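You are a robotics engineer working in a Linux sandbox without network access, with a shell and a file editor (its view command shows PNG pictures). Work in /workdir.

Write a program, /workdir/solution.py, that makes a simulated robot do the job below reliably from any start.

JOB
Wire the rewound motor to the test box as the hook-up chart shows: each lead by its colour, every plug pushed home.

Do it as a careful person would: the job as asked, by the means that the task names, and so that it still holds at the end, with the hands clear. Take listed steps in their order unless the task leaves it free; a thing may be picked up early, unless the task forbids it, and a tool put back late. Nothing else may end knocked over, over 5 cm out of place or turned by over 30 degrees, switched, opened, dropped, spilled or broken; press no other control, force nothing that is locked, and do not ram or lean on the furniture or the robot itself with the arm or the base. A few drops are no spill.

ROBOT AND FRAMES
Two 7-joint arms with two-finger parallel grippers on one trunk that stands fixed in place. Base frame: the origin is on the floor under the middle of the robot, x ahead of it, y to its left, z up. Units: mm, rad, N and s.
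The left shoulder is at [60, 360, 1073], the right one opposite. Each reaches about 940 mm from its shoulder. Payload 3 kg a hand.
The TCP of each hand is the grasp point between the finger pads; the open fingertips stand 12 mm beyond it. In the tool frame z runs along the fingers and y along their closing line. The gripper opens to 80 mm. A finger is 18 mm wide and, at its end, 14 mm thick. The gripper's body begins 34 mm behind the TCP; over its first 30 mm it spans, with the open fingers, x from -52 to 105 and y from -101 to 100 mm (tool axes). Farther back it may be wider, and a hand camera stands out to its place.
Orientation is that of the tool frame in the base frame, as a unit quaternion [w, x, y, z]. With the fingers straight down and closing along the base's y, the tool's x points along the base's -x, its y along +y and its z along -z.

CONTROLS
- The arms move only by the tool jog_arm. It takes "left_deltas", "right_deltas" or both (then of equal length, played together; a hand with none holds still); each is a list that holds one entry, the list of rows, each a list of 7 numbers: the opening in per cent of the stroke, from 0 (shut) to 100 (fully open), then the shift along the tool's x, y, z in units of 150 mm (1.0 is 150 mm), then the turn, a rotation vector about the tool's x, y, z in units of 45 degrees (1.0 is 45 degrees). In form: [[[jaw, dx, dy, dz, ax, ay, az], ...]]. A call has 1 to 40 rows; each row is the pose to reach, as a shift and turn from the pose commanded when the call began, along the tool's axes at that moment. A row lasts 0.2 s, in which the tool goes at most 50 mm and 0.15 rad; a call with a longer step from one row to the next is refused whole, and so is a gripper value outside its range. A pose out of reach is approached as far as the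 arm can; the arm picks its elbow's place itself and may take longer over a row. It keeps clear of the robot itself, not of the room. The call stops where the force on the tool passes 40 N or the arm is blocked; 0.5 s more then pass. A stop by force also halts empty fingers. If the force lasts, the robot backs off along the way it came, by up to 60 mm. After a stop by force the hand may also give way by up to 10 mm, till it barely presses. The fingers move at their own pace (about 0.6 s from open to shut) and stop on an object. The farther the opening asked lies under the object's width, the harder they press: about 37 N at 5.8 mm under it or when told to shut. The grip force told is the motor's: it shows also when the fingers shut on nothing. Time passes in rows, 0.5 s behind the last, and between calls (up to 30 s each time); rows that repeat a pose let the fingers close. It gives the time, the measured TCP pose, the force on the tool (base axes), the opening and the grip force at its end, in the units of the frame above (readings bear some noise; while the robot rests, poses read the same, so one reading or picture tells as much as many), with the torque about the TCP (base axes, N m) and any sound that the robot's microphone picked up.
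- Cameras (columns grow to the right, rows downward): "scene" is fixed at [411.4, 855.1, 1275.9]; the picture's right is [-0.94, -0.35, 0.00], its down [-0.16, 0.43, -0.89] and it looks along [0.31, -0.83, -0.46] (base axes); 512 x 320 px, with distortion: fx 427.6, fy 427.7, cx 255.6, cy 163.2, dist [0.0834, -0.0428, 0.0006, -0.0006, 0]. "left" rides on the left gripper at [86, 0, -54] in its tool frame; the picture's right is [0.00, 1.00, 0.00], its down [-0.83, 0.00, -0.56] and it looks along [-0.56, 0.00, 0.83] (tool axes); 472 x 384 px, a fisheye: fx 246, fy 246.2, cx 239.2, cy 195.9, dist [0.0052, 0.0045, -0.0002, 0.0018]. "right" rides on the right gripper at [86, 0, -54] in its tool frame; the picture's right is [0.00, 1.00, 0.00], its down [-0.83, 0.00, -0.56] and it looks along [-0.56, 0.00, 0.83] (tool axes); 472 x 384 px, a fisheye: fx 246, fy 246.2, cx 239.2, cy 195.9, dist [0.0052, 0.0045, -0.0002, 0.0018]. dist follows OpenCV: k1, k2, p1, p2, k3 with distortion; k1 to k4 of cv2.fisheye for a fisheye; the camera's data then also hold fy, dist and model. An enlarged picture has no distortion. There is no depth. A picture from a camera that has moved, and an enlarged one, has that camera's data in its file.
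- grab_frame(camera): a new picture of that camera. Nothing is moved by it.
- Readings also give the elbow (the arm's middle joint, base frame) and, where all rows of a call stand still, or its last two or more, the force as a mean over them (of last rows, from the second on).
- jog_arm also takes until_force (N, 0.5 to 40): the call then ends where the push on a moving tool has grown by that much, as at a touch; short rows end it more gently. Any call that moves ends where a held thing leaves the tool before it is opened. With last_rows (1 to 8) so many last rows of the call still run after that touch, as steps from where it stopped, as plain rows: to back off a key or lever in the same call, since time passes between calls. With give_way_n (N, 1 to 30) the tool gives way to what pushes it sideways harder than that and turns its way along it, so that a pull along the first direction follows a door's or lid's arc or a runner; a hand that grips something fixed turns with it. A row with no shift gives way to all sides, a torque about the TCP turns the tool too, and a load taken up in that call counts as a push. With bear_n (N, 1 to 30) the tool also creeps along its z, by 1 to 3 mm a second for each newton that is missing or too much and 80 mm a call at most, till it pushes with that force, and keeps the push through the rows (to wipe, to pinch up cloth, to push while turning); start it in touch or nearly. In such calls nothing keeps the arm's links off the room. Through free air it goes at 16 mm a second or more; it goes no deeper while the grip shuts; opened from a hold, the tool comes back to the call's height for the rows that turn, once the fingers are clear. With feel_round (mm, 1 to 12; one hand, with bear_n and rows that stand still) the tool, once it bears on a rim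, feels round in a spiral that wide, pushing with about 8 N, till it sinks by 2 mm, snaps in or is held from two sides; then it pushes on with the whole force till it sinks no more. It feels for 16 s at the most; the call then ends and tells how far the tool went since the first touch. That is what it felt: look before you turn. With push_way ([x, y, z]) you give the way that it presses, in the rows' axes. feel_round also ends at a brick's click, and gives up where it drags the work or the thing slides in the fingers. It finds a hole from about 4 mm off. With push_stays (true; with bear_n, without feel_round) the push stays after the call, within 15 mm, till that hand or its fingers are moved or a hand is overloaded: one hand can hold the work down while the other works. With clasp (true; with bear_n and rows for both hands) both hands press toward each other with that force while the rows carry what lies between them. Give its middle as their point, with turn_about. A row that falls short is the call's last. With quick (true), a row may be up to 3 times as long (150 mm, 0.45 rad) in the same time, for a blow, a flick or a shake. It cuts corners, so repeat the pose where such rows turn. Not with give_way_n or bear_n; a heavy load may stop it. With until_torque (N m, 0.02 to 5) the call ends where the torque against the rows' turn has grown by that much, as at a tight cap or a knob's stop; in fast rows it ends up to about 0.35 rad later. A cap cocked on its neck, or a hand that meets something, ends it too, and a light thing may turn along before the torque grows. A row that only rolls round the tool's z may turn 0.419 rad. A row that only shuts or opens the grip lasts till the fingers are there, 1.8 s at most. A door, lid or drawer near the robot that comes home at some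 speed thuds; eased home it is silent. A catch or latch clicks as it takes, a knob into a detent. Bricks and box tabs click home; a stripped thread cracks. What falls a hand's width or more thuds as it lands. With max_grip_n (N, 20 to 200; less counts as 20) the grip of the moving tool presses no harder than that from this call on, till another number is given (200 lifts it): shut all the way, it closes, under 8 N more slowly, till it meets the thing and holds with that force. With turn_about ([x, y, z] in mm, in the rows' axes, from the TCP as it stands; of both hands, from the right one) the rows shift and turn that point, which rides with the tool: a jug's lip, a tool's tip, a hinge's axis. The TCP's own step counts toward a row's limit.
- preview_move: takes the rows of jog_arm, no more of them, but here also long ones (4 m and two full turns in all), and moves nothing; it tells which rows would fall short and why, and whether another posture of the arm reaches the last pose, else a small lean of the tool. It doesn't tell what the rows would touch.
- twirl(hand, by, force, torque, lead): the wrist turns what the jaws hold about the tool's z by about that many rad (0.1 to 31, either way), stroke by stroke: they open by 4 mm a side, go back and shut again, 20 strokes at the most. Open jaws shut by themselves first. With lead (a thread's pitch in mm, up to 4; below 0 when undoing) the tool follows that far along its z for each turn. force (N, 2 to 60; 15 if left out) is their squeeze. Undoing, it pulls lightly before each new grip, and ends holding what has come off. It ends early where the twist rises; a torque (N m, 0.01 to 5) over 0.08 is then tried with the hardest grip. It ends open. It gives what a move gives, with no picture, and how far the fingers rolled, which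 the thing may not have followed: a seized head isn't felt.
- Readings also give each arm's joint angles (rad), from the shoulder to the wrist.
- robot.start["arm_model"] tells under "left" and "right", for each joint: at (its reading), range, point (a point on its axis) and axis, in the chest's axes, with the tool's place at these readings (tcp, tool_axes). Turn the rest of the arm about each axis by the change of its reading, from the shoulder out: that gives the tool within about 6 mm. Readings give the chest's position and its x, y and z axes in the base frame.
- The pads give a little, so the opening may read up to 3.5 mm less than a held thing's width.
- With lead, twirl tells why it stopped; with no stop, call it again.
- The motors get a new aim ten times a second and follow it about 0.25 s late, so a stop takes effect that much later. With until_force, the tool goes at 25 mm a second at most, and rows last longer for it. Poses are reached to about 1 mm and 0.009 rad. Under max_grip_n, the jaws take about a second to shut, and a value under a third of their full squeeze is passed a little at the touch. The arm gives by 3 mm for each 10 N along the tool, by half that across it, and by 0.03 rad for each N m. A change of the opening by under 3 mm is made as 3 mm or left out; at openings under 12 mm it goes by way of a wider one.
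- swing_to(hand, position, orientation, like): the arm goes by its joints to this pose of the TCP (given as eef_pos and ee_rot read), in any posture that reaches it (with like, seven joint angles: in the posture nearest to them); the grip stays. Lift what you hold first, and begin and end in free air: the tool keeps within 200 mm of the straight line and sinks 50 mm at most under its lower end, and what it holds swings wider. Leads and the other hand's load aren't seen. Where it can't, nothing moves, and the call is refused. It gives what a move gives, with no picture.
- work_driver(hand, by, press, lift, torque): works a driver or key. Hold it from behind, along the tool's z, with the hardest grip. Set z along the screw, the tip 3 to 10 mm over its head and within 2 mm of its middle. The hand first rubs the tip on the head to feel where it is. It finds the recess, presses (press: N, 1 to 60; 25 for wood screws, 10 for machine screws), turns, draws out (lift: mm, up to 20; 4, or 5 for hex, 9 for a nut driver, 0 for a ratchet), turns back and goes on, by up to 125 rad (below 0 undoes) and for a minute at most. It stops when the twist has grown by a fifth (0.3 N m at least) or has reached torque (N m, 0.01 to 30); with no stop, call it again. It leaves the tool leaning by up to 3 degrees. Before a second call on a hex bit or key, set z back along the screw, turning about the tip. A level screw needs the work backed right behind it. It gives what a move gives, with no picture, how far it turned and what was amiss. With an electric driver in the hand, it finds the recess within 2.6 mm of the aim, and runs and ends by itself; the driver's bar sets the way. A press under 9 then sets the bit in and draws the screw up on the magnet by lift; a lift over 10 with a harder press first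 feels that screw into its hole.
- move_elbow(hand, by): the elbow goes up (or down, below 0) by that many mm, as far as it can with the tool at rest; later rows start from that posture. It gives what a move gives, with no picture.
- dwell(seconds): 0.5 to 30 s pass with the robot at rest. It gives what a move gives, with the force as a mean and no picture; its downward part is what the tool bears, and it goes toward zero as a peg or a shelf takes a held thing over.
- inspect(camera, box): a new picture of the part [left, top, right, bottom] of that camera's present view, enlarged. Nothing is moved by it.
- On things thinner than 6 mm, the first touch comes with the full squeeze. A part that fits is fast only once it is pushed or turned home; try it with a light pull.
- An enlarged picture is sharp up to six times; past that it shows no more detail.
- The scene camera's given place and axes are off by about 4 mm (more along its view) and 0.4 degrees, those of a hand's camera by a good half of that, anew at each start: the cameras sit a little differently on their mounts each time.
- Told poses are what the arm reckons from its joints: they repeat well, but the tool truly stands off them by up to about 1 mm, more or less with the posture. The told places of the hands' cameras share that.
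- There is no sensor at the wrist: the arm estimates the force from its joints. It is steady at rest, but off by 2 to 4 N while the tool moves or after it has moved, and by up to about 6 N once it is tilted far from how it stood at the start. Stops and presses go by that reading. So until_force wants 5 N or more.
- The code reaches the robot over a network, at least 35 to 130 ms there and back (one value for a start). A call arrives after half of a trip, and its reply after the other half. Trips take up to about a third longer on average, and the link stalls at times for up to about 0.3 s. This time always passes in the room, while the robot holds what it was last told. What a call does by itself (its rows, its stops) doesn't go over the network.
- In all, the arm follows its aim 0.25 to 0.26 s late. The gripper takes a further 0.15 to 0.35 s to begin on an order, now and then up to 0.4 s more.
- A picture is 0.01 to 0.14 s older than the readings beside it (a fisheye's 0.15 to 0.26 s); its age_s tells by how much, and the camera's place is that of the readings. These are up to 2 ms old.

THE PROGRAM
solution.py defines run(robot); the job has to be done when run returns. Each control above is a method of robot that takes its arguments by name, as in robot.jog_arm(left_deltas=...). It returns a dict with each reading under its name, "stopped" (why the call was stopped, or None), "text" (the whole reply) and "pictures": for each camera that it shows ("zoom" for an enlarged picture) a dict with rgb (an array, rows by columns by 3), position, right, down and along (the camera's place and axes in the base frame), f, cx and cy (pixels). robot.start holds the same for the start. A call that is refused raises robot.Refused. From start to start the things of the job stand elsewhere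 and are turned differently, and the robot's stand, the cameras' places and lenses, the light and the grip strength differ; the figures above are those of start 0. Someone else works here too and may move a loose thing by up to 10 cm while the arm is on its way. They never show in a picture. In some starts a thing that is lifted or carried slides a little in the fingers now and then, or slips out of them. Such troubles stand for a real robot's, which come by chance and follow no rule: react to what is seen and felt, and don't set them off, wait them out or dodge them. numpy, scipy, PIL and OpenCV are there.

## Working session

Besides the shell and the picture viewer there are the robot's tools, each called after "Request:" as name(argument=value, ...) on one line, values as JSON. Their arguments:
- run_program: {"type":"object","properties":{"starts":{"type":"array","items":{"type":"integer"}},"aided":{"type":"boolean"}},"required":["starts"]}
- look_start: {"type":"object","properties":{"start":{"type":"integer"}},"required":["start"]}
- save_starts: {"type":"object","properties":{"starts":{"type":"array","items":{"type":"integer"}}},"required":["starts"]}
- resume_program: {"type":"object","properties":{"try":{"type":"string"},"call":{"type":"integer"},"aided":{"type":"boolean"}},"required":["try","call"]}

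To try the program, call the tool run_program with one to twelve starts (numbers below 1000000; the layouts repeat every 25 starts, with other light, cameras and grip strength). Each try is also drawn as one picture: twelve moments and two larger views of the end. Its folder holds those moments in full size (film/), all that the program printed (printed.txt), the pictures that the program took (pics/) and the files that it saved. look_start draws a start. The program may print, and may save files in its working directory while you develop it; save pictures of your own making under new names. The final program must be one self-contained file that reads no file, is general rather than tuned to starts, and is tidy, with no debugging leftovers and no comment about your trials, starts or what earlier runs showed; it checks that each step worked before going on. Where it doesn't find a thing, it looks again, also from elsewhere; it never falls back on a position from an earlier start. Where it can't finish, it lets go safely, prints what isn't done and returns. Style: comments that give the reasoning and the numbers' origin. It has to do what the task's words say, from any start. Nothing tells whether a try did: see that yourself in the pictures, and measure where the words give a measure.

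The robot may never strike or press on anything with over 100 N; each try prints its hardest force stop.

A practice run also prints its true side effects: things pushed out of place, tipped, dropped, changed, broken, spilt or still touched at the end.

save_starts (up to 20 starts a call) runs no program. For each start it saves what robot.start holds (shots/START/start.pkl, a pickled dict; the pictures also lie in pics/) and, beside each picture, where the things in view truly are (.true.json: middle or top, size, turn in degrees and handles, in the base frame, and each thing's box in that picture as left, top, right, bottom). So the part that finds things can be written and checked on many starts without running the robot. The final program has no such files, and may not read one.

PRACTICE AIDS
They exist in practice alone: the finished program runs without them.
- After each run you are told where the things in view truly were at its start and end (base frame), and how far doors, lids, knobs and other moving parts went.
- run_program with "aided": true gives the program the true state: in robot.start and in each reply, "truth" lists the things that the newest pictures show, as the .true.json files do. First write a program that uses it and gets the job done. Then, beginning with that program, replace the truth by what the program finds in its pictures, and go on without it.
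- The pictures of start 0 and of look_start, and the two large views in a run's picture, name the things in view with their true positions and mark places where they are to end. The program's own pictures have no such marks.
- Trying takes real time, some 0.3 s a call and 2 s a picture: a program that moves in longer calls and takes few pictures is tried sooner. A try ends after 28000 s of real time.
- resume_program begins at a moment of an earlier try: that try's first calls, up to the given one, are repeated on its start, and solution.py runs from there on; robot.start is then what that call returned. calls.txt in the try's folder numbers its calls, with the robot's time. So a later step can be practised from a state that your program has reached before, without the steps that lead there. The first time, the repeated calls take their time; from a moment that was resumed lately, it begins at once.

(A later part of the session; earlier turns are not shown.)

View /workdir/dev/m1.png

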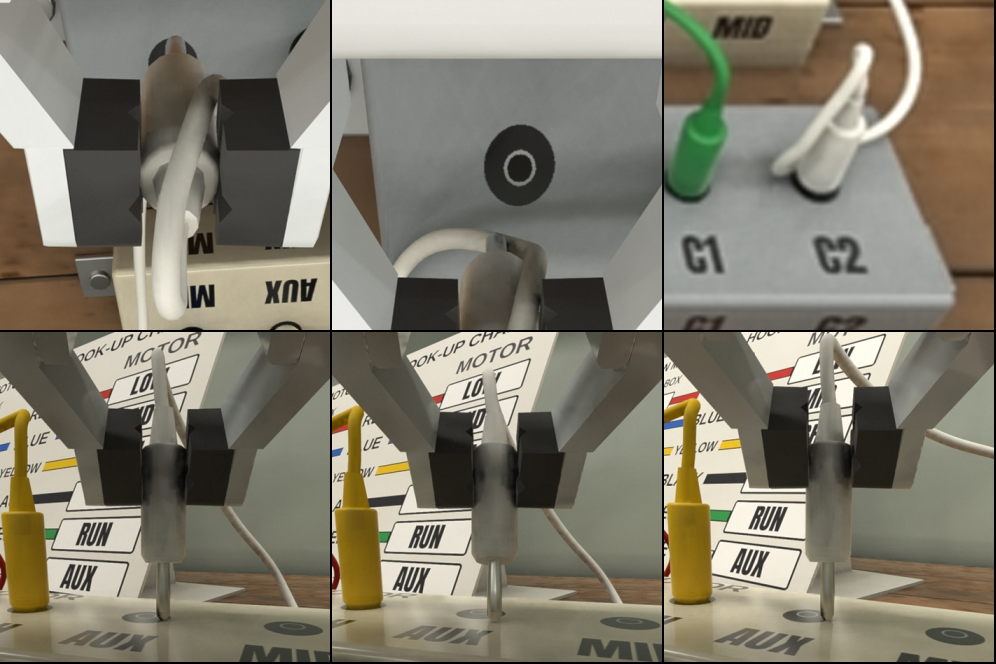

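```bash
cd /workdir/dev && cat > t29.py <<'E'
import glob,re,sys,numpy as np
from collections import Counter
num=lambda s:[float(x) for x in re.findall(r'-?\d+\.?\d*',s)]
A=[]
for f in sorted(glob.glob('../runs/0[345]*/printed.txt')):
    att=0; helds=[]; col=None
    for l in open(f):
        s=l.strip()
        if s.startswith('====='): col,row=s.split()[1],int(s.split()[2]); att=0
        if s.startswith('trailed'): row=1; att=0
        if s.startswith('held'): helds.append(num(s))
        if s.startswith('hole touch') and col:
            att+=1; cur=dict(f=f[8:20],col=col,row=row,att=att,touch=num(s)[:3],miss=0,hit=None,held=helds[-2],reach=num(s)[-1]); A.append(cur)
        if s.startswith('miss') and col: cur['miss']+=1
        if s.startswith('poke') and col: cur['hit']=tuple(num(s)[:2]); cur['at']=num(s)[2:4]
for name,sel in (('old',lambda a:a['f']<'039'),('new',lambda a:a['f']>='045')):
  for row in (0,1):
    B=[a for a in A if sel(a) and a['row']==row and a['att']==1]
    print(name,row,len(B),Counter(a['hit'] for a in B).most_common())
    at=np.array([a['at'] for a in B if a['hit']]); print('   at',at.mean(0).round(2),at.std(0).round(2))
for a in A:
    if a['att']>1 or not a['hit']: print(a['f'],a['col'],a['row'],'att',a['att'],'touch',a['touch'][0],a['touch'][2],'hit',a['hit'],'tow',a['held'][2],'tilt',a['held'][3],'reach',a['reach'])
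E
python3 t29.py
```

```text
old 0 86 [((0.0, 0.0), 83), (None, 2), ((2.3, 0.0), 1)]
   at [-0.3  -0.06] [0.44 0.31]
old 1 95 [((0.0, 0.0), 77), ((1.15, 0.0), 9), ((-1.15, 0.0), 6), (None, 2), ((2.3, 0.0), 1)]
   at [-0.36  0.02] [0.66 0.28]
new 0 60 [((0.0, 0.0), 54), ((1.15, 0.0), 5), (None, 1)]
   at [-0.2   0.01] [0.37 0.25]
new 1 69 [((0.0, 0.0), 57), ((-1.15, 0.0), 7), (None, 4), ((1.15, 0.0), 1)]
   at [-0.42  0.03] [0.57 0.24]
032_start31/ black 1 att 1 touch -10.42 -3.28 hit None tow -1.86 tilt 0.43 reach 41.1
032_start31/ black 1 att 2 touch -15.96 -4.83 hit None tow -2.2 tilt 0.02 reach 38.5
032_start31/ black 1 att 3 touch -24.01 -6.94 hit None tow -5.34 tilt -0.62 reach 35.1
032_start32/ white 1 att 2 touch -3.66 -1.79 hit None tow -1.11 tilt 0.0 reach 42.0
032_start32/ white 1 att 3 touch -2.74 -1.44 hit (-1.15, 0.0) tow 5.34 tilt 0.04 reach 41.7
032_start36/ yellow 0 att 1 touch -1.25 -3.45 hit None tow -4.48 tilt -1.96 reach 37.7
032_start36/ yellow 0 att 2 touch -0.58 -2.26 hit (0.0, 0.0) tow -0.31 tilt -9.11 reach 39.7
038_start56/ yellow 0 att 1 touch -1.19 -3.28 hit None tow 1.14 tilt -3.54 reach 36.6
038_start56/ yellow 0 att 2 touch -0.44 -1.67 hit (0.0, 0.0) tow 0.77 tilt -8.32 reach 37.5
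038_start59/ green 1 att 1 touch 3.78 0.76 hit None tow -2.47 tilt 8.04 reach 43.0
038_start59/ green 1 att 2 touch -1.25 -0.26 hit None tow -0.43 tilt -0.29 reach 41.3
038_start59/ green 1 att 3 touch 13.13 2.36 hit (0.0, 0.0) tow -2.06 tilt 0.02 reach 40.7
042_start59/ blue 1 att 1 touch -0.64 -0.33 hit None tow 3.03 tilt 0.26 reach 41.9
042_start59/ blue 1 att 2 touch -1.79 -0.88 hit None tow -2.17 tilt 0.07 reach 41.7
042_start59/ blue 1 att 3 touch -1.07 -0.51 hit None tow -1.51 tilt 0.02 reach 41.0
045_start60/ yellow 1 att 1 touch -0.45 -0.24 hit None tow 1.0 tilt 1.13 reach 45.0
045_start60/ yellow 1 att 2 touch 2.1 0.71 hit None tow 0.61 tilt 8.42 reach 44.8
045_start84/ yellow 1 att 1 touch -1.05 -0.54 hit None tow 2.79 tilt 1.62 reach 42.8
045_start84/ yellow 1 att 2 touch -2.1 -1.78 hit None tow 1.17 tilt 0.15 reach 41.9
045_start84/ yellow 1 att 3 touch -2.1 -2.46 hit None tow -0.71 tilt 0.58 reach 40.8
048_start154 white 1 att 1 touch -0.56 -0.28 hit None tow 5.71 tilt 0.46 reach 44.6
048_start154 white 1 att 2 touch -2.07 -0.99 hit None tow 1.18 tilt 1.73 reach 43.7
048_start154 white 1 att 3 touch -2.1 -1.85 hit None tow 0.23 tilt -0.68 reach 42.8
048_start154 white 1 att 1 touch -0.86 -0.46 hit None tow 5.01 tilt 0.1 reach 48.9
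048_start154 white 1 att 2 touch -2.1 -2.01 hit None tow 2.59 tilt 4.07 reach 45.9
048_start154 white 1 att 3 touch -2.1 -5.62 hit None tow -3.2 tilt -1.85 reach 41.4
048_start60/ yellow 0 att 1 touch -2.99 -8.92 hit None tow 1.38 tilt -2.44 reach 38.5
048_start60/ yellow 0 att 2 touch -2.39 -8.96 hit (0.0, 0.0) tow -1.17 tilt -6.97 reach 39.0
```

```bash
cd /workdir/dev && ls src && wc -l src/*.py && cat src/g_insert.py
```

```text
a_geo.py
b_arm.py
c_bench.py
c_chart.py
d_plugs.py
e_fine.py
f_grips.py
g_insert.py
h_job.py
z_run.py
  218 src/a_geo.py
  226 src/b_arm.py
  144 src/c_bench.py
   82 src/c_chart.py
  153 src/d_plugs.py
   85 src/e_fine.py
   65 src/f_grips.py
  270 src/g_insert.py
  451 src/h_job.py
   18 src/z_run.py
 1712 total


# ---------------------------------------------------------------- from the fingers into a socket

# Where to try (along the view, across it). A pin finds its hole from 0.8 mm off, and the
# pictures leave more doubt along the view.
POKES = [(0, 0), (-1.15, 0), (1.15, 0), (-0.6, 1), (0.6, -1), (-0.6, -1), (0.6, 1), (-2.3, 0), (2.3, 0)]
GIVE = 0.62         # mm that the outstretched arm and the pads yield for each newton
# Pushes, as force and sway. Push fits take up to about 25 N, and the pads begin to slide at 28.
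PUSHES = [(14, 0), (18, 0), (20, 1), (22, 2), (24, 3), (26, 4), (26, 5), (27, 3), (27, 4)]
SHOULDER_PUSHES = [(16, 2), (20, 4), (24, 4), (27, 3), (30, 3)]
PULLS = [(-12, 0), (-17, 1), (-21, 2), (-25, 3), (-28, 4)]


class Plugging:
    """A hand that holds a plug, and the socket that the plug belongs in."""

    def __init__(self, hand, row, col, lean, tip, axis):
        self.hand, self.bench = hand, hand.bench
        self.row, self.col, self.socket = row, col, hand.bench.socket(row, col)
        self.lean, self.side = lean, np.cross(Z, lean)
        self.tip, self.axis = tip, axis         # of the plug, in the tool frame
        self.hole, self.rest_force = self.socket, hand.force
        self.last_pose = None

    def pin(self):
        return self.hand.p + self.hand.R @ self.tip

    def depth(self):
        return self.hole[2] - self.pin()[2]

    def attitude(self):
        """The tool frame for the way in. Two degrees off upright, the leaning grip's camera clears the test box."""
        return turn(self.side, -2 * (self.row == MOTOR)) @ upright(self.axis, self.lean)

    def rel(self, p):  #DBG
        return np.array([p @ self.lean, p @ self.side, p[2]])  #DBG

    def free_height(self, start, end, R):
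        """The lowest height, from that of `end` up, at which the pin can go level from `start` to `end`."""
        way = end + np.linspace(0, 1, 12)[:, None] * level(start - end)
        for rise in (0, 8, 16, 30, 45, 60):
            if all(fits(self.bench, at - R @ self.tip, R, 12, 3) and self.bench.clearance(at) > 6 for at in way + rise * Z):
                break
        return end[2] + rise

    def glide(self, target, R, hold=0):
        """Takes the pin's tip level to a place, over whatever stands between."""
        hand = self.hand
        start = hand.aim + hand.aim_R @ self.tip
        z = self.free_height(start, target, R)
        for at in (level(start) + max(z, start[2]) * Z, level(target) + z * Z, target):
            p = at - R @ self.tip
            if norm(p - hand.aim) > 0.1 and not hand.line(p, R, hold=hold * (norm(at - target) < 0.1)):
                raise Trouble("the hand was stopped on its way to the socket")

    def glimpse(self):
        if not on_body(self.hand):
            raise Trouble("the plug has slipped in the fingers")
        return self.hand.look(box_round(np.array([self.tip + 8 * self.axis, self.tip - 60 * self.axis]), 12))

    def see_plug(self, tilt):
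        """Measures how the plug sits in the fingers, against three backgrounds; it may have turned by about `tilt`."""
        start, R = self.pin(), self.attitude()
        views = [self.glimpse()]
        for back, way in ((7, 1), (14, -1)):
            self.glide(start + back * self.lean + 5 * way * self.side, turn(Z, 5 * way) @ R)
            views.append(self.glimpse())
        # The camera sits about 2.5 mm off on its mount, and lengthwise the pick adds as much.
        self.tip, self.axis = measure_held(views, self.tip, self.axis, (3.5, 1.2, 2.5, tilt, 1.0))

    def see_hole(self, R):
        """The socket as the camera that sees the plug sees it, so that the camera's own errors cancel; and its eye."""
        # Under a square grip the plug itself hides the hole from lower down.
        over = self.socket + (14 if self.row == MOTOR else 28) * Z
        looks = []
        for aside, up in ((0, 0), (14, 6), (-14, 6), (0, 24)):      # a cable may hang in the way
            self.glide(over + aside * self.side + up * Z, R, hold=2)
            view = self.hand.zoom(self.socket, 39)
            looks.append((*measure_socket(view, self.socket), view.eye))
            log("   socket", self.rel(looks[-1][0] - self.socket), "clear", looks[-1][1])  #DBG
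            if looks[-1][1] > 0.5:
                break
        hole, clear, eye = max(looks, key=lambda look: look[1])
        if clear < 0.36:
            raise Trouble("something covers the socket")
        return hole, eye

    def locate_hole(self, side):
        """Finds the hole by sight, and the box's top by a touch on the given side of it."""
        hand, R = self.hand, self.attitude()
        hole, eye = self.see_hole(R)
        self.rest_force = hand.force
        # The picture gives the direction to the hole well, but not its distance. The pin, set
        # on the collar beside the hole, gives the height at which that direction meets the box.
        beside = level(hole + 4.5 * side * self.side) - R @ self.tip
        hand.line(beside + (hole[2] + 8) * Z)
        if hand.line(beside + (hole[2] - 20) * Z, step=1, until_force=6):
            raise Trouble("the pin did not meet the box")
        before = self.pin()  #DBG
        # The touch may have pushed the plug back between the pads.
        self.tip, self.axis = measure_held([self.glimpse()], self.tip, self.axis, (2.0, 0.4, 0.5, 0.6, 0.5))
        ray, rise = hole - eye, self.pin()[2] - hole[2]
        shift = level(ray) * rise / ray[2]
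        # The collar's size in the picture tells its distance to 3 mm as well. The leaning
        # grip's flat view triples any error of the touch, so there the two are blended.
        self.hole = hole + rise * Z + unit(shift) * min(norm(shift), 3) * (0.7 if self.row == MOTOR else 1)
        has_room = fits(self.bench, hand.p - 4 * Z, hand.R, 12, 0)
        self.sized = hole  #DBG
        log("   hole touch", self.rel(self.hole - hole), "tip moved", self.rel(self.pin() - before), "tilt", self.rel(R @ self.axis), "reach", hand.p[2] - self.socket[2])  #DBG
        hand.line(level(hand.aim) + (hand.p[2] + 4) * Z, R)
        if not has_room:
            raise Trouble("the plug has shifted so far in the fingers that the hand would meet a box")

    def find_hole(self):
        """Pokes till the pin sinks in. A miss yields the last 5.5 mm of the stroke, which is a push of 9 N."""
        hand, R = self.hand, self.attitude()
        top = 0
        for deep, side in POKES:
            spot = self.hole + deep * self.lean + side * self.side - R @ self.tip
            stroke = [level(hand.aim) + (spot[2] + 4) * Z] + [spot + h * Z for h in (4, 3, 2, 1, 0, -1, -2.5, -4, -5.5)]
            hand.rows([(p, R) for p in stroke], pressing=True)
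            if hand.stopped:
                raise Trouble("the hand met something beside the socket")
            # Each miss may shift the plug a little in the pads, so a hit is told from the miss before.
            if self.depth() > top + 2.0:
                log("   poke", deep, side, self.rel(self.pin() - self.hole), self.rel(hand.force - self.rest_force))  #DBG
                return True
            top = np.clip(self.depth(), 0, top + 0.4)
            log("    miss", self.rel(self.pin() - self.hole), self.rel(hand.force - self.rest_force))  #DBG
        return False

    def sink(self):
        """Slides the pin in as far as it goes freely, 10 mm, and turns the hand up round the plug to make room.

        In the leaning grip the camera would meet the test box; in the square one the palm, if the plug has slid back.
        """
        hand = self.hand
        if self.row == MOTOR:
            angle = max(np.degrees(np.arccos(-hand.aim_R[2, 2])) - STEEP_ANGLE, 0)
        else:
            angle = 12 * (hand.p[2] + self.depth() - PIN - self.socket[2] < 21)
        log("   steepen", angle)  #DBG
        pivot = (self.tip - 36 * self.axis) * (1, 0, 1)       # the middle of the pads' hold
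        pads = hand.p + hand.R @ pivot
        stem = self.pin() - pads
        steps = zip([turn(self.side, -part * angle) for part in (0.05, 0.1, 0.2, 0.45, 0.7, 1)], (1.5, 3, 4.5, 4.5, 4.5, 4.5))
        hand.rows([(pads + T @ (hand.aim - pads) - down * Z, T @ hand.aim_R) for T, down in steps], pressing=True)
        # The hole has kept the plug upright.
        self.tip, self.axis = pivot + stem @ hand.R, unit(-Z @ hand.R * (1, 0, 1))

    def press(self, stages, sound="snap"):
        """Pushes with each (force, sway) in turn; below 0 the force pulls.

        Gives how far the plug went in the two pushes up to the sound, or None if it was not heard.
        The snap comes 3 mm before the end, so the pushes go on while the plug does.
        """
        hand, since = self.hand, len(self.hand.heard)
        # Pushed up, the arm yields outward too, by a fifth as much; the push leans against that.
        way = 0.2 * unit(level(hand.kin.shoulder - hand.p)) - Z
        depths, leap = [self.depth()] * 2, None
        for force, sway in stages:
            move = GIVE * (force - (hand.force - self.rest_force)[2]) * way
            places = [hand.aim + move * s for s in np.linspace(0.2, 1, 5)]
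            # A pin that stands a little aslant jams. Swayed to and fro it passes through upright, and goes on.
            places += [places[-1] + sway * (np.sin(a) * self.lean + 0.3 * np.sin(2 * a) * self.side)
                       for a in np.linspace(0, 2 * np.pi, 17)[1:] if sway]
            hand.rows([(p, hand.aim_R) for p in places], pressing=True)
            log("   press", force, sway, self.rel(self.pin() - self.hole), self.rel(hand.force - self.rest_force), hand.width)  #DBG
            depths.append(self.depth())
            # A pin that is not 6 mm in after a hard, swayed push stands beside the hole; more would tip the plug over.
            # Past the pin's length it is the pads that slide, and the hand would come down on the bench.
            least, most = 6 if force > 21 else -4, PIN + 0.5
            if leap is None and sound in hand.heard[since:]:
                leap, most = depths[-1] - depths[-3], PIN + 3
            if (leap is not None and depths[-1] < depths[-2] + 0.5) or hand.stopped or not least < depths[-1] < most:
                break
        return leap

    def pull(self):
        """Pulls the plug out of its catch; tells if it came."""
        hand, heard = self.hand, self.hand.heard
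        popped = self.press(PULLS, "pop") is not None
        hand.heard = heard          # that pop was meant
        return on_body(hand) and (popped or self.depth() < 2)

    def sweep(self):
        """Pushes a cable off the socket: the pin spirals outward, just over the box, as far as the next plugs allow."""
        R = self.attitude()
        middle = self.hole + 2 * Z - R @ self.tip
        self.hand.line(middle, R, step=4)
        self.hand.rows([(middle + min(a / 30, 11) * heading(a), R) for a in range(0, 720, 30)])
        self.hand.line(middle + 14 * Z)

    def let_go(self):
        """Takes the push off first, so that the arm does not spring on as the fingers open."""
        self.hand.line(self.hand.p, step=5, hold=1, pressing=True)
        self.hand.grip(20)

    def back_off(self):
        self.let_go()
        self.hand.line(self.hand.aim - 45 * self.hand.aim_R[:, 2], step=5, until_force=12)

    def press_on_shoulder(self):
        """For a fit that is tighter than the pads hold: they take the tail and bear on the body's rear face."""
        hand = self.hand
        self.let_go()
        R = hand.aim_R
        # The pads' lowest edge is set just over that face.
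        low = np.array([9.0, 0, FINGERTIP]) if self.row == MOTOR else np.array([-9.0, 0, self.tip[2]])
        stem = level(hand.p + hand.R @ (self.tip * (1, 0, 1))) + self.hole[2] * Z
        hand.line(stem + (BODY_END + 1) * Z - R @ low, hold=1)
        hand.grip(7)
        if not hand.line(hand.aim - (PIN + 4) * Z, step=1, until_force=6):
            hand.grip(0)
            self.tip = low + (-BODY_END * Z) @ R
            if self.press(SHOULDER_PUSHES) is not None:
                return
        self.back_off()
        raise Trouble("the plug did not snap home")

    def lift_out(self):
        hand = self.hand
        hand.line(level(hand.p) + (hand.p[2] + self.depth() + 16) * Z, step=2.5, pressing=True)

    def push_home(self):
        """Seeks the hole and pushes till the plug snaps. Tells if a cable may be trapped under its rim."""
        hand = self.hand
        # A tilt toward the camera hardly shows, so a large one is believed only once the hole has been missed.
        # Under a square grip, the cable's pull always tilts the plug a little.
        for side, tilt in ((1, 1.5 if self.row == MOTOR else 2.8), (-1, 6), (1, 6)):
            self.see_plug(tilt)
            self.locate_hole(side)
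            if self.find_hole():
                self.sink()
                leap = self.press(PUSHES)
                log("   DATA", hand.side, self.row, "sized", self.rel(self.pin() - self.sized), "touch", self.rel(self.pin() - self.hole), "leap", leap)  #DBG
                self.last_pose = hand.p + (self.depth() - PIN) * Z, hand.aim_R, self.tip, self.axis
                if leap is not None:
                    return leap < 3     # a free plug leaps its last 4 mm; on a cable it creeps through the snap
                if self.depth() > PIN and not hand.stopped:     # the hand went the whole way, so the pads have slid
                    self.press_on_shoulder()
                    return False
            self.lift_out()
        raise Trouble("the plug did not go into its socket")

    def run(self, fussy):
        """From near the socket into it. If `fussy`, a plug on a cable is pulled out again; tells if it was left in."""
        if self.push_home() and fussy and self.pull():
            self.lift_out()
            self.sweep()
            return False
        self.bench.plugged[self.row, self.col] = True
        self.back_off()
        return True

    def undo(self):
        """Takes the seated plug as it was last held, and pulls it out."""
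        hand = self.hand
        p, R, self.tip, self.axis = self.last_pose
        hand.jaw = 20
        hand.travel(p - 45 * R[:, 2], R, LOOP_HEIGHT)
        hand.line(p + 2 * R[:, 2], step=4, until_force=10)
        self.rest_force = hand.force
        hand.grip(0)
        self.tip = (self.hole - PIN * Z - hand.p) @ hand.R
        if not (on_body(hand) and self.pull()):
            self.back_off()
            raise Trouble("the plug would not come out again")
        self.bench.plugged[self.row, self.col] = False
```

```bash
cd /workdir/dev && cat src/h_job.py src/z_run.py
```

```text
# ---------------------------------------------------------------- the job

SCAN_BOX = (104, 0, 374, 270)       # the part of a hand's picture that its fingers leave free
# These follow from the lead's length, and from how its stiff cable arches.
HANG = 305.0                        # from the TCP that holds one plug to the tip of the other, as it hangs
SPAN = 340.0                        # a loose plug can lie no farther than this from its seated partner
SHEDDING = 470.0                    # lifted this high, a lead lets go of one that it was hooked into
LANDING = 350.0                     # from the motor's socket to where the hanging plug is to touch down
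# How far from that socket it comes to lie, and the best way there (degrees from straight ahead), for the
# middle sockets and those farther out. Beyond the box's end the cable arches wider; the last two ways part.
RESTING = ((228.0, 110.0), (168.0, 114.0), (150.0, 96.0))


class Job:
    def __init__(self, robot):
        self.hands = self.left, self.right = Hand(robot, "left"), Hand(robot, "right")
        self.failures = Trouble, robot.Refused
        self.bench = None
        self.columns = None         # by colour and row: the socket that the chart names
        self.last_seen = {}         # by colour: where a loose plug lay
        self.pluggings = {}         # by colour and row: how the plug was put in
        self.misses = []            # picks that failed: the plug's place and the tool's frame
        self.lanes = []             # the ways in which leads were trailed: colour and direction
        self.taken = None           # the hand that took something last, and its pose then

    # ------------------------------------------------------------ looking round

    def find_bench(self):
        """Finds the boxes and the chart. Gives the words beside the sockets."""
        left, right = self.hands
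        left.line((600, 330, 1010), DOWN, step=45)      # out of the other hand's way
        for x, y in ((660, -70), (700, -150), (620, 20)):
            right.line((x, y, 1020), DOWN, step=45, hold=1, jaw=80)
            view = right.look()
            origin, yaw, fit = find_sockets(view, 760)
            if fit > 0.7:
                break
        else:
            raise Trouble("the two socket boxes are not in sight")
        labels = read_labels(right.zoom(origin + SOCKETS @ turn(Z, yaw).T - 20 * X, 22), origin, yaw)
        # The picture gives the height to 4 mm only; a touch beside the test box's sockets tells it exactly.
        right.line(origin - 22 * X + 45 * Z, jaw=0)
        right.line(right.aim - 28 * Z)
        touched = not right.line(right.aim - 20 * Z, step=2, until_force=6)
        top = right.p[2] - 13.6         # so far the shut fingertips stand beyond the TCP
        log("touch", top, "seen", origin)  #DBG
        right.line(right.aim + 60 * Z)
        if not touched or abs(top - origin[2]) > 9:
            raise Trouble("the test box is not where it seemed to be")
        self.bench = left.bench = right.bench = view.bench = Bench(level(origin) + top * Z, yaw)
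        self.park(right)
        left.line(self.bench.origin + (60, 200, 260), hold=1, step=45, jaw=80)
        self.bench.find_chart([view, left.look()])
        return labels

    def study_chart(self, labels):
        """Reads the chart from about 300 mm before its foot; if that leaves a doubt, from elsewhere."""
        for x, y in ((0, 0), (-50, 0), (-20, -100), (-20, 100), (-110, 0), (50, 0)):
            for view in self.scan(self.bench.chart_foot + (285 + x, y, 0), tilts=(-38,)):
                columns = read_chart(view, labels)
                if columns:
                    return columns
        raise Trouble("the chart could not be read")

    def survey(self):
        """Finds out what is to be done, and where the leads lie."""
        self.columns = self.study_chart(self.find_bench())
        print("The chart asks for " + "; ".join(
            f"{colour} from {self.socket_name(colour, TEST)} to {self.socket_name(colour, MOTOR)}" for colour in COLOURS)
            + " (counted from the left).")
        for side in (1, -1):
            views = self.scan(self.bench.origin + (70, side * 260, -BOX_HEIGHT))
            for colour in set(COLOURS) - set(self.last_seen):
                plugs = [plug for plug in find_plugs(self.bench, views, colour) if plug.score > 0.72]
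                log("survey", colour, plugs)  #DBG
                if plugs:
                    self.last_seen[colour] = np.mean([plug.middle for plug in plugs[:2]], 0)

    def park(self, hand):
        hand.travel(np.array([480, hand.sign * 480, self.bench.table + 280]), DOWN, 200)

    def make_room(self, hand):
        """One hand works at a time; the other waits high up on its own side."""
        other = self.left if hand is self.right else self.right
        if other.sign * other.p[1] < 400 or other.p[2] < self.bench.table + 200:
            self.park(other)

    def nearest_first(self, point):
        return sorted(self.hands, key=lambda hand: -hand.sign * self.bench.local(point)[1])

    def scan(self, spot, tilts=(15, 0, -20)):
        """Two pictures of the table round a spot, from 320 mm up and 90 mm apart: enough to tell heights by."""
        for tilt in tilts:      # the more the fingers point outward, the farther the camera sees
            R = turn(Y, tilt) @ DOWN
            # The middle of SCAN_BOX looks 23 degrees off the fingers' direction.
            eye = level(spot) + (self.bench.table + 320) * Z - 320 * np.tan(np.radians(23 - tilt)) * X
            for hand in self.nearest_first(spot):
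                first, second = (eye - R @ CAMERA + way * (X + hand.sign * Y) for way in (32, -32))
                if hand.posture(second, R, spare=30) is not None and hand.posture(first, R, spare=20) is not None:
                    self.make_room(hand)
                    hand.travel(first, R, 200)
                    hand.line(jaw=80, hold=2)
                    views = [hand.look(SCAN_BOX)]
                    hand.line(second, hold=1)
                    views.append(hand.look(SCAN_BOX))
                    self.bench.note_leads(views)
                    return views
        return []

    def search(self, colour, find, sure):
        """Looks for a colour where it was last seen, then all over the table, till a find scores `sure`.

        Gives the pictures with the clearest find, and all that was found in them.
        """
        bench = self.bench
        spots = [bench.origin + (x, y, -BOX_HEIGHT)
                 for x, y in ((60, 260), (60, -260), (30, 0), (180, 30), (60, 520), (60, -520))]
        if colour in self.last_seen:
            spots = [self.last_seen[colour]] + sorted(spots, key=lambda spot: norm(spot - self.last_seen[colour]))
        best, result = 0, ([], [])
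        for spot in spots:
            if best < sure and self.within_reach_of_cable(colour, spot):
                views = self.scan(spot)
                found = find(bench, views, colour) if views else []
                found = [plug for plug in found if self.within_reach_of_cable(colour, plug.middle)]
                log("search", colour, spot, found)  #DBG
                if found and found[0].score > best:
                    best, result = found[0].score, (views, found)
                    self.last_seen[colour] = found[0].middle
        return result

    def within_reach_of_cable(self, colour, point):
        return all(norm(point - self.bench.socket(row, self.columns[colour][row])) < SPAN
                   for row in (TEST, MOTOR) if self.seated(colour, row))

    def seated(self, colour, row):
        return self.bench.plugged[row, self.columns[colour][row]]

    # ------------------------------------------------------------ planning

    def reaches(self, hand, plug, grip):
        """The posture in which the hand takes a plug so, if there is one and the way down to it is free."""
        p, R = grip.pose(plug, self.bench.floor(plug.middle))
        if all(fits(self.bench, p + rise * Z, R, grip.opening + 6, 4) for rise in (0, 25, 50)):
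            if hand.posture(p + 90 * Z, R, roll=grip.roll) is not None:
                return hand.posture(p, R, roll=grip.roll)

    def choose_grip(self, hands, plugs, grips, views, clutter):
        """The plainest way to take one of the plugs: hand, plug and grip.

        Leads may cover the share `clutter` of the strip that a finger sweeps; a cable covers a fifth, a plug half.
        The costs are scaled so that a cable under a finger, a miss and 25 degrees of skew each count about 1.
        """
        def cost(plug, grip):
            p, R = grip.pose(plug, self.bench.floor(plug.middle))
            points = p + np.array([(x, side * y, FINGERTIP - 3) for x in (-8, -4, 0, 4, 8) for side in (-1, 1)
                                   for y in np.linspace(4, grip.opening / 2 + 15, 12)]) @ R.T
            off = norm(np.cross(points - plug.middle, plug.axis))
            # What covers a place in only one picture is a cable in the air.
            seen = [np.min([view.sample(view.likeness(colour), points) for view in views], 0)
                    * (colour != plug.colour or off > 12) for colour in COLOURS]
            covered = 2 * np.max(seen, 0)[off > 7].mean()
            # After a miss, another plug is preferred; else another turn of the hand, or a narrower opening.
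            tried = sum(grip.opening / 20 + (norm(rotvec(R.T @ R_then)) < 0.1)
                        for at, R_then in self.misses if norm(at - plug.middle) < 12)
            doubt = 5 * (1 - plug.score) + 4 * abs(plug.axis[2])
            return grip.cost + 6 * covered + 1 - abs(R[2, 2]) + doubt + tried if covered < clutter else np.inf

        best, choice = np.inf, None
        for least, plug, grip in sorted(((cost(p, g), p, g) for p in plugs for g in grips), key=lambda option: option[0]):
            for hand in hands:
                q = self.reaches(hand, plug, grip) if least < best - 0.3 else None
                if q is not None and least + 0.5 * hand.strain(q) < best:
                    best, choice = least + 0.5 * hand.strain(q), (hand, plug, grip)
        return choice

    def plan_lean(self, hand, grip, row, col):
        """Which way the hand leans while it plugs in: toward the robot, and to its shoulder if it must."""
        socket = self.bench.socket(row, col)
        if row == MOTOR and hand.sign * (col - 2.5) > 1:      # it would trail the lead through the others
            return None
        for yaw in ((19, 10, 0, 30, 40) if row == MOTOR else (0, 10, 19)):
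            lean = heading(180 - hand.sign * yaw)
            R = upright(grip.axis, lean)
            p = socket + (grip.reach - 6) * Z + 9 * lean
            if fits(self.bench, p, R, 12, 0, (row, col)) and hand.posture(p, R, spare=25) is not None:
                return lean

    def resting_places(self, colour, side, trailed):
        """Places for a lead's second plug while its first is in the motor's socket, with the way there; the best first."""
        bench, col = self.bench, self.columns[colour][MOTOR]
        distance, liked = RESTING[int(abs(col - 2.5))]
        distance, veer = (distance, 20) if trailed else (max(distance, 200), 0)     # the arching cable turns a trailed plug
        angles = np.arange(80, 121 if trailed else 137, 4.0)        # between the chart and the bench's front edge
        foot = level(bench.socket(MOTOR, col)) + (bench.table + BODY_RADIUS) * Z
        ways = heading(side * angles)
        spots, lanes = foot + distance * ways, foot + ways[:, None] * np.arange(distance - 30, LANDING, 15)[:, None]
        room = bench.free_room(lanes, colour)
        # Room counts up to what the fingers need beside other leads, and the palm beside fixed things.
        worth = np.minimum(room[:, :5].min(1), 45) + 0.4 * np.minimum(room, 35).mean(1)
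        worth += np.minimum(bench.clearance(spots), 70) - 1.2 * np.abs(angles - liked)
        worth -= sum(40 * (norm(ways - way) < 0.15) for lead, way in self.lanes if lead == colour)      # tried before
        return [(Plug(colour, spots[k], heading(side * (angles[k] + veer))), ways[k]) for k in np.argsort(-worth)]

    def open_places(self, colour, near):
        """Places in the open for a plug of a lead that is loose at both ends; roomy and near ones first."""
        bench = self.bench
        spots = (bench.origin + grid(-90, 151, -460, 461, BODY_RADIUS - BOX_HEIGHT, 30.0)).reshape(-1, 3)
        room = np.minimum(bench.free_room(spots, colour), bench.clearance(spots) - 20)
        order = np.argsort(0.05 * norm(spots - near) - np.minimum(room, 65))
        return [Plug(colour, spots[k], heading(yaw)) for k in order[:60] if room[k] > 35 for yaw in (-90.0, 90.0, 0.0)]

    # ------------------------------------------------------------ picking and putting down

    def pick(self, hand, plug, grip, firmly=False):
        """Takes a loose plug. Gives its tip and axis in the tool frame."""
        floor = self.bench.floor(plug.middle)
        p, R = grip.pose(plug, floor)
        log("   pick", hand.side, plug, grip)  #DBG
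        self.misses.append((plug.middle, R))
        self.make_room(hand)
        hand.jaw = grip.opening
        hand.travel(p + 50 * Z, R, 200, grip.roll)
        for k in range(3):      # close up, the aim is set right; and someone may have moved the plug meanwhile
            seen = refit_plug(hand.zoom([plug.at(-15), plug.at(75)], 15), plug)
            log("   close", seen)  #DBG
            if seen.score < (0.45 if k else 0.6):
                raise Trouble(f"the {plug.colour} plug is not where it was seen")
            moved, plug = norm(seen.middle - plug.middle), seen
            p, R = grip.pose(plug, floor)
            hand.line(p + 14 * Z, R, step=5, hold=1, until_force=12)
            if moved < 3 and k > 0:
                break
        # The fingertips go down onto the table. The force is only an estimate, so one stop may be a false one.
        for _ in range(2):
            if hand.line(p - 1.5 * Z, R, step=2, until_force=8) or hand.p[2] < p[2] + 1:
                break
        if hand.p[2] > p[2] + (2.5 if firmly else 6):
            raise Trouble(f"something lies under the fingers beside the {plug.colour} plug")
        hand.grip(0)
        log("   gripped", hand.width, "z", hand.p[2] - p[2], hand.q)  #DBG
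        if not (on_body(hand) if plug.probes is PLUG_PROBES else 1 < hand.width < 5):       # a cable is 4 mm thick
            hand.grip(grip.opening)
            raise Trouble(f"the fingers did not close on the {plug.colour} lead alone")
        self.misses.pop()
        self.taken = hand, p, R, grip
        axis = unit(plug.axis @ hand.R * (1, 0, 1)) if grip.skew == 0 else grip.axis
        tip = ((plug.at(grip.reach) - hand.p) @ hand.R + grip.reach * axis) * (1, 0, 1)
        log("   prior", tip, axis)  #DBG
        return tip, axis

    def put_down(self, hand, p, R, grip):
        hand.travel(p + 20 * Z, R, 110, grip.roll)
        hand.line(p + 1.5 * Z, step=4, until_force=8)
        hand.grip(24)

    def recover(self):
        """After a step that failed: what a hand holds goes back to where it lay, or else down where it is."""
        for hand in self.hands:
            if hand.jaw == 0:
                if hand.width > 1 and self.taken and self.taken[0] is hand:
                    try:
                        self.put_down(*self.taken)
                    except self.failures:
                        hand.line(level(hand.aim) + (self.bench.table + 20) * Z, step=5, until_force=8)
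                hand.grip(24)

    def trail(self, plugging, colour):
        """Carries the first plug to the motor's box so that the second comes to lie where it can be taken."""
        hand, bench = plugging.hand, self.bench
        places = self.resting_places(colour, hand.sign, trailed=True)
        place, way = next(((place, way) for place, way in places
                           if any(self.reaches(hand, place, grip) is not None for grip in SQUARE.variants(30)[::2])), places[0])
        self.last_seen[colour] = place.middle
        self.lanes.append((colour, way))
        hand.rise(bench.table + SHEDDING)
        # The cable leaves the hand on its far side, and hangs about 55 mm beyond the TCP.
        landing = level(plugging.socket) + LANDING * way - 55 * X + bench.table * Z
        hand.travel(landing + (HANG + 30) * Z, DOWN, HANG + 17)
        # Let down slowly, the swinging plug first touches at the middle of its swing, and stays there.
        # Then it is tipped over, and dragged the last way, which lines it up. The lower the hand
        # stays, the farther from the boxes the plug is left; so it passes in front of the seated plugs.
        R, before = plugging.attitude(), plugging.socket - 28 * X
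        low = plugging.free_height(before + 170 * way, before + 14 * Z, R)
        end = level(before) + low * Z - R @ plugging.tip
        log("   rest", place, "way", np.degrees(np.arctan2(way[1], way[0])), "low", low - bench.origin[2])  #DBG
        for p, R_there, step in ((landing + (HANG - 30) * Z - 20 * way, DOWN, 3), (end + 170 * way, R, 18), (end, R, 15)):
            if not hand.line(p, R_there, step):
                raise Trouble(f"the hand was stopped as it carried the {colour} lead")
        log("   trailed", hand.p - end, hand.q)  #DBG

    def draw_out(self, hand, colour):
        """Lays a lead that hangs from the hand straight on the table, beside the boxes."""
        lanes = self.bench.origin + grid(-60, 101, 200, 451, -BOX_HEIGHT, 20.0) * (1, hand.sign, 1)
        lane = lanes[np.minimum(self.bench.free_room(lanes, colour), 60).mean(1).argmax()]
        hand.travel(lane[0] + (HANG + 30) * Z, DOWN, HANG + 17)
        hand.line(lane[-4] + 90 * Z, step=12)
        hand.line(lane[-1] + 30 * Z, step=12)
        hand.grip(24)
        self.last_seen[colour] = lane[5]

    # ------------------------------------------------------------ the steps for one lead

    def seat(self, plugging, colour):
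        """Carries a held plug to its socket and pushes it home."""
        for fussy in (True, True, False):       # carried anew, its own cable falls another way
            if plugging.row == MOTOR:
                self.trail(plugging, colour)
            else:
                R = plugging.attitude()
                plugging.hand.travel(plugging.socket + 70 * Z - 15 * X - R @ plugging.tip, R, 110)
            if plugging.run(fussy):
                return
        raise Trouble("the plug did not go home")

    def plug_in(self, hand, plug, grip, row, lean):
        plugging = Plugging(hand, row, self.columns[plug.colour][row], lean, *self.pick(hand, plug, grip, firmly=True))
        self.pluggings[plug.colour, row] = plugging, self.taken
        self.seat(plugging, plug.colour)

    def unplug(self, colour, row):
        """Pulls a plug out, and carries it over the loose one, which would catch on other leads if it were dragged."""
        plugging, taken = self.pluggings[colour, row]
        self.make_room(plugging.hand)
        plugging.undo()
        self.taken = taken
        plugging.hand.travel(level(self.last_seen[colour]) + (self.bench.table + LOOP_HEIGHT) * Z, DOWN, 130)
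        return plugging

    def lay_again(self, colour):
        """The second plug can't be taken: the first comes out again, and the lead is trailed another way."""
        log("   lay again", colour)  #DBG
        self.seat(self.unplug(colour, MOTOR), colour)

    def fetch_by_cable(self, colour):
        """Neither plug can be taken: the lead is lifted by its cable and drawn out."""
        views, stretches = self.search(colour, find_cable, 0.4)
        stretches += [Plug(colour, s.middle, -s.axis, s.score, s.probes) for s in stretches]
        choice = self.choose_grip(self.hands, stretches, CABLE_GRIPS, views, 0.5)
        if not choice:
            raise Trouble(f"no part of the {colour} lead is within reach")
        self.pick(*choice)
        self.draw_out(choice[0], colour)

    def advance(self, colour, finish):
        """One step with a lead; tells if it is done.

        Without `finish`, it is done when it is in the motor's box and its other plug lies ready to be taken.
        """
        if self.seated(colour, TEST):
            if not self.seated(colour, MOTOR):      # that end has been pulled out: the lead is begun anew
                self.last_seen[colour] = self.bench.socket(MOTOR, self.columns[colour][MOTOR])
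                self.draw_out(self.unplug(colour, TEST).hand, colour)
            return self.seated(colour, TEST)
        row, wanted = (TEST, SQUARE) if self.seated(colour, MOTOR) else (MOTOR, LEANING)
        log("=====", colour, row, finish)  #DBG
        views, plugs = self.search(colour, find_plugs, 0.74)
        leans = {hand: self.plan_lean(hand, wanted, row, self.columns[colour][row]) for hand in self.hands}
        able = [hand for hand in self.hands if leans[hand] is not None]
        if not able:
            raise Trouble(f"no hand gets at the {colour} lead's socket")
        # Two plugs that lie against each other share their misses.
        missed = {plug: sum(norm(at - plug.middle) < 25 for at, _ in self.misses) for plug in plugs}
        choice = self.choose_grip(able, [plug for plug in plugs if missed[plug] < 2], wanted.variants(30), views, 0.13)
        if choice:
            if row == TEST and not finish:
                log("   ready", choice[0].side, choice[1:])  #DBG
                return True
            self.plug_in(*choice, row, leans[choice[0]])
            return row == TEST
        choice = self.choose_grip(self.hands, [plug for plug in plugs if missed[plug] < 3], ANY_GRIPS, views, 0.35)
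        if not (choice and self.move(*choice, row, wanted, able)):
            (self.lay_again if row == TEST else self.fetch_by_cable)(colour)
        return False

    def move(self, hand, plug, grip, row, wanted, able):
        """Lays a plug where one of the `able` hands can take it with the `wanted` grip; tells if there is such a place."""
        straight = Grip(grip.angle, grip.reach)
        if row == TEST:
            places = [place for place, _ in self.resting_places(plug.colour, hand.sign, trailed=False)]
        else:
            places = self.open_places(plug.colour, plug.middle)
        for place in places:
            handy = any(self.reaches(other, place, wanted) is not None for other in able)
            if handy and self.reaches(hand, place, straight) is not None:
                log("   move to", place)  #DBG
                self.pick(hand, plug, grip)
                self.last_seen[plug.colour] = place.middle
                self.put_down(hand, *straight.pose(place, self.bench.table), straight)
                return True
        return False

    # ------------------------------------------------------------ the whole job

    def work_on(self, colour, finish):
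        for _ in range(7):
            try:
                if self.advance(colour, finish):
                    return
            except self.failures as trouble:
                print(f"With the {colour} lead, {trouble}; looking again.")
                self.recover()

    def wire(self):
        """From the middle outward, so that the hand never passes a seated plug's cable on its way in.

        A finished lead falls into a loop toward the side that it came from, and would cover the motor's
        outer sockets. So the four outer leads go into the motor's box first, and are finished from the top down.
        """
        leads = sorted(COLOURS, key=lambda colour: abs(self.columns[colour][MOTOR] - 2.4))
        for group in (leads[:2], leads[2:]):
            for colour in group:
                if not self.seated(colour, MOTOR):
                    self.work_on(colour, finish=False)
            for colour in reversed(group):
                self.work_on(colour, finish=True)

    def check(self):
        """Tells if each socket still holds its plug. The look is aslant: from above, a black plug is like a bare collar."""
        bench = self.bench
        views = self.scan(bench.origin + (80, 0, -BOX_HEIGHT), tilts=(-12,))
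        bare = np.array([[[emptiness(view, bench.socket(row, col)) for col in range(6)] for row in (TEST, MOTOR)]
                         for view in views])
        log("check", bare[0].ravel(), bare[1].ravel(), [hand.heard.count("pop") for hand in self.hands])  #DBG
        # A cable may hide a collar in one picture. But a plug pops as it comes out; if none did, both must agree.
        popped = any("pop" in hand.heard for hand in self.hands)
        bench.plugged &= (bare.max(0) if popped else bare.min(0)) < 0.7
        return bench.plugged.all()

    def clear_hands(self):
        """Puts down what is still held, and takes both hands away."""
        if self.bench is None:      # then they are still high up and empty
            return
        for step in (self.recover, lambda: self.park(self.left), lambda: self.park(self.right)):
            try:
                step()
            except self.failures as trouble:
                print(f"As the hands were cleared, {trouble}.")

    def socket_name(self, colour, row):
        return f"{('test', 'motor')[row]} socket {self.columns[colour][row] + 1}"

    def report(self):
        if not self.columns:
            print("Not done: no lead is plugged in, since the boxes and the chart were not made out.")
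            return
        missing = [f"the {colour} lead in {self.socket_name(colour, row)}" for colour in COLOURS for row in (TEST, MOTOR)
                   if not self.seated(colour, row)]
        print("Not done: " + ", ".join(missing) + "." if missing else "All twelve plugs have snapped home.")


def run(robot):
    job = Job(robot)
    for _ in range(3):      # each round takes up what the one before has left undone
        try:
            if not job.last_seen:
                job.survey()
            job.wire()
            if job.check():
                break
        except Exception as trouble:        # whatever it is, the hands are to end empty and clear
            print(f"The work was held up: {trouble}.")
            import traceback; traceback.print_exc()  #DBG
            job.clear_hands()
    job.clear_hands()
    job.report()
    log('DONE', job.bench.plugged.sum(), job.bench.plugged.astype(int).tolist(), job.left.time, job.right.time)  #DBG
```

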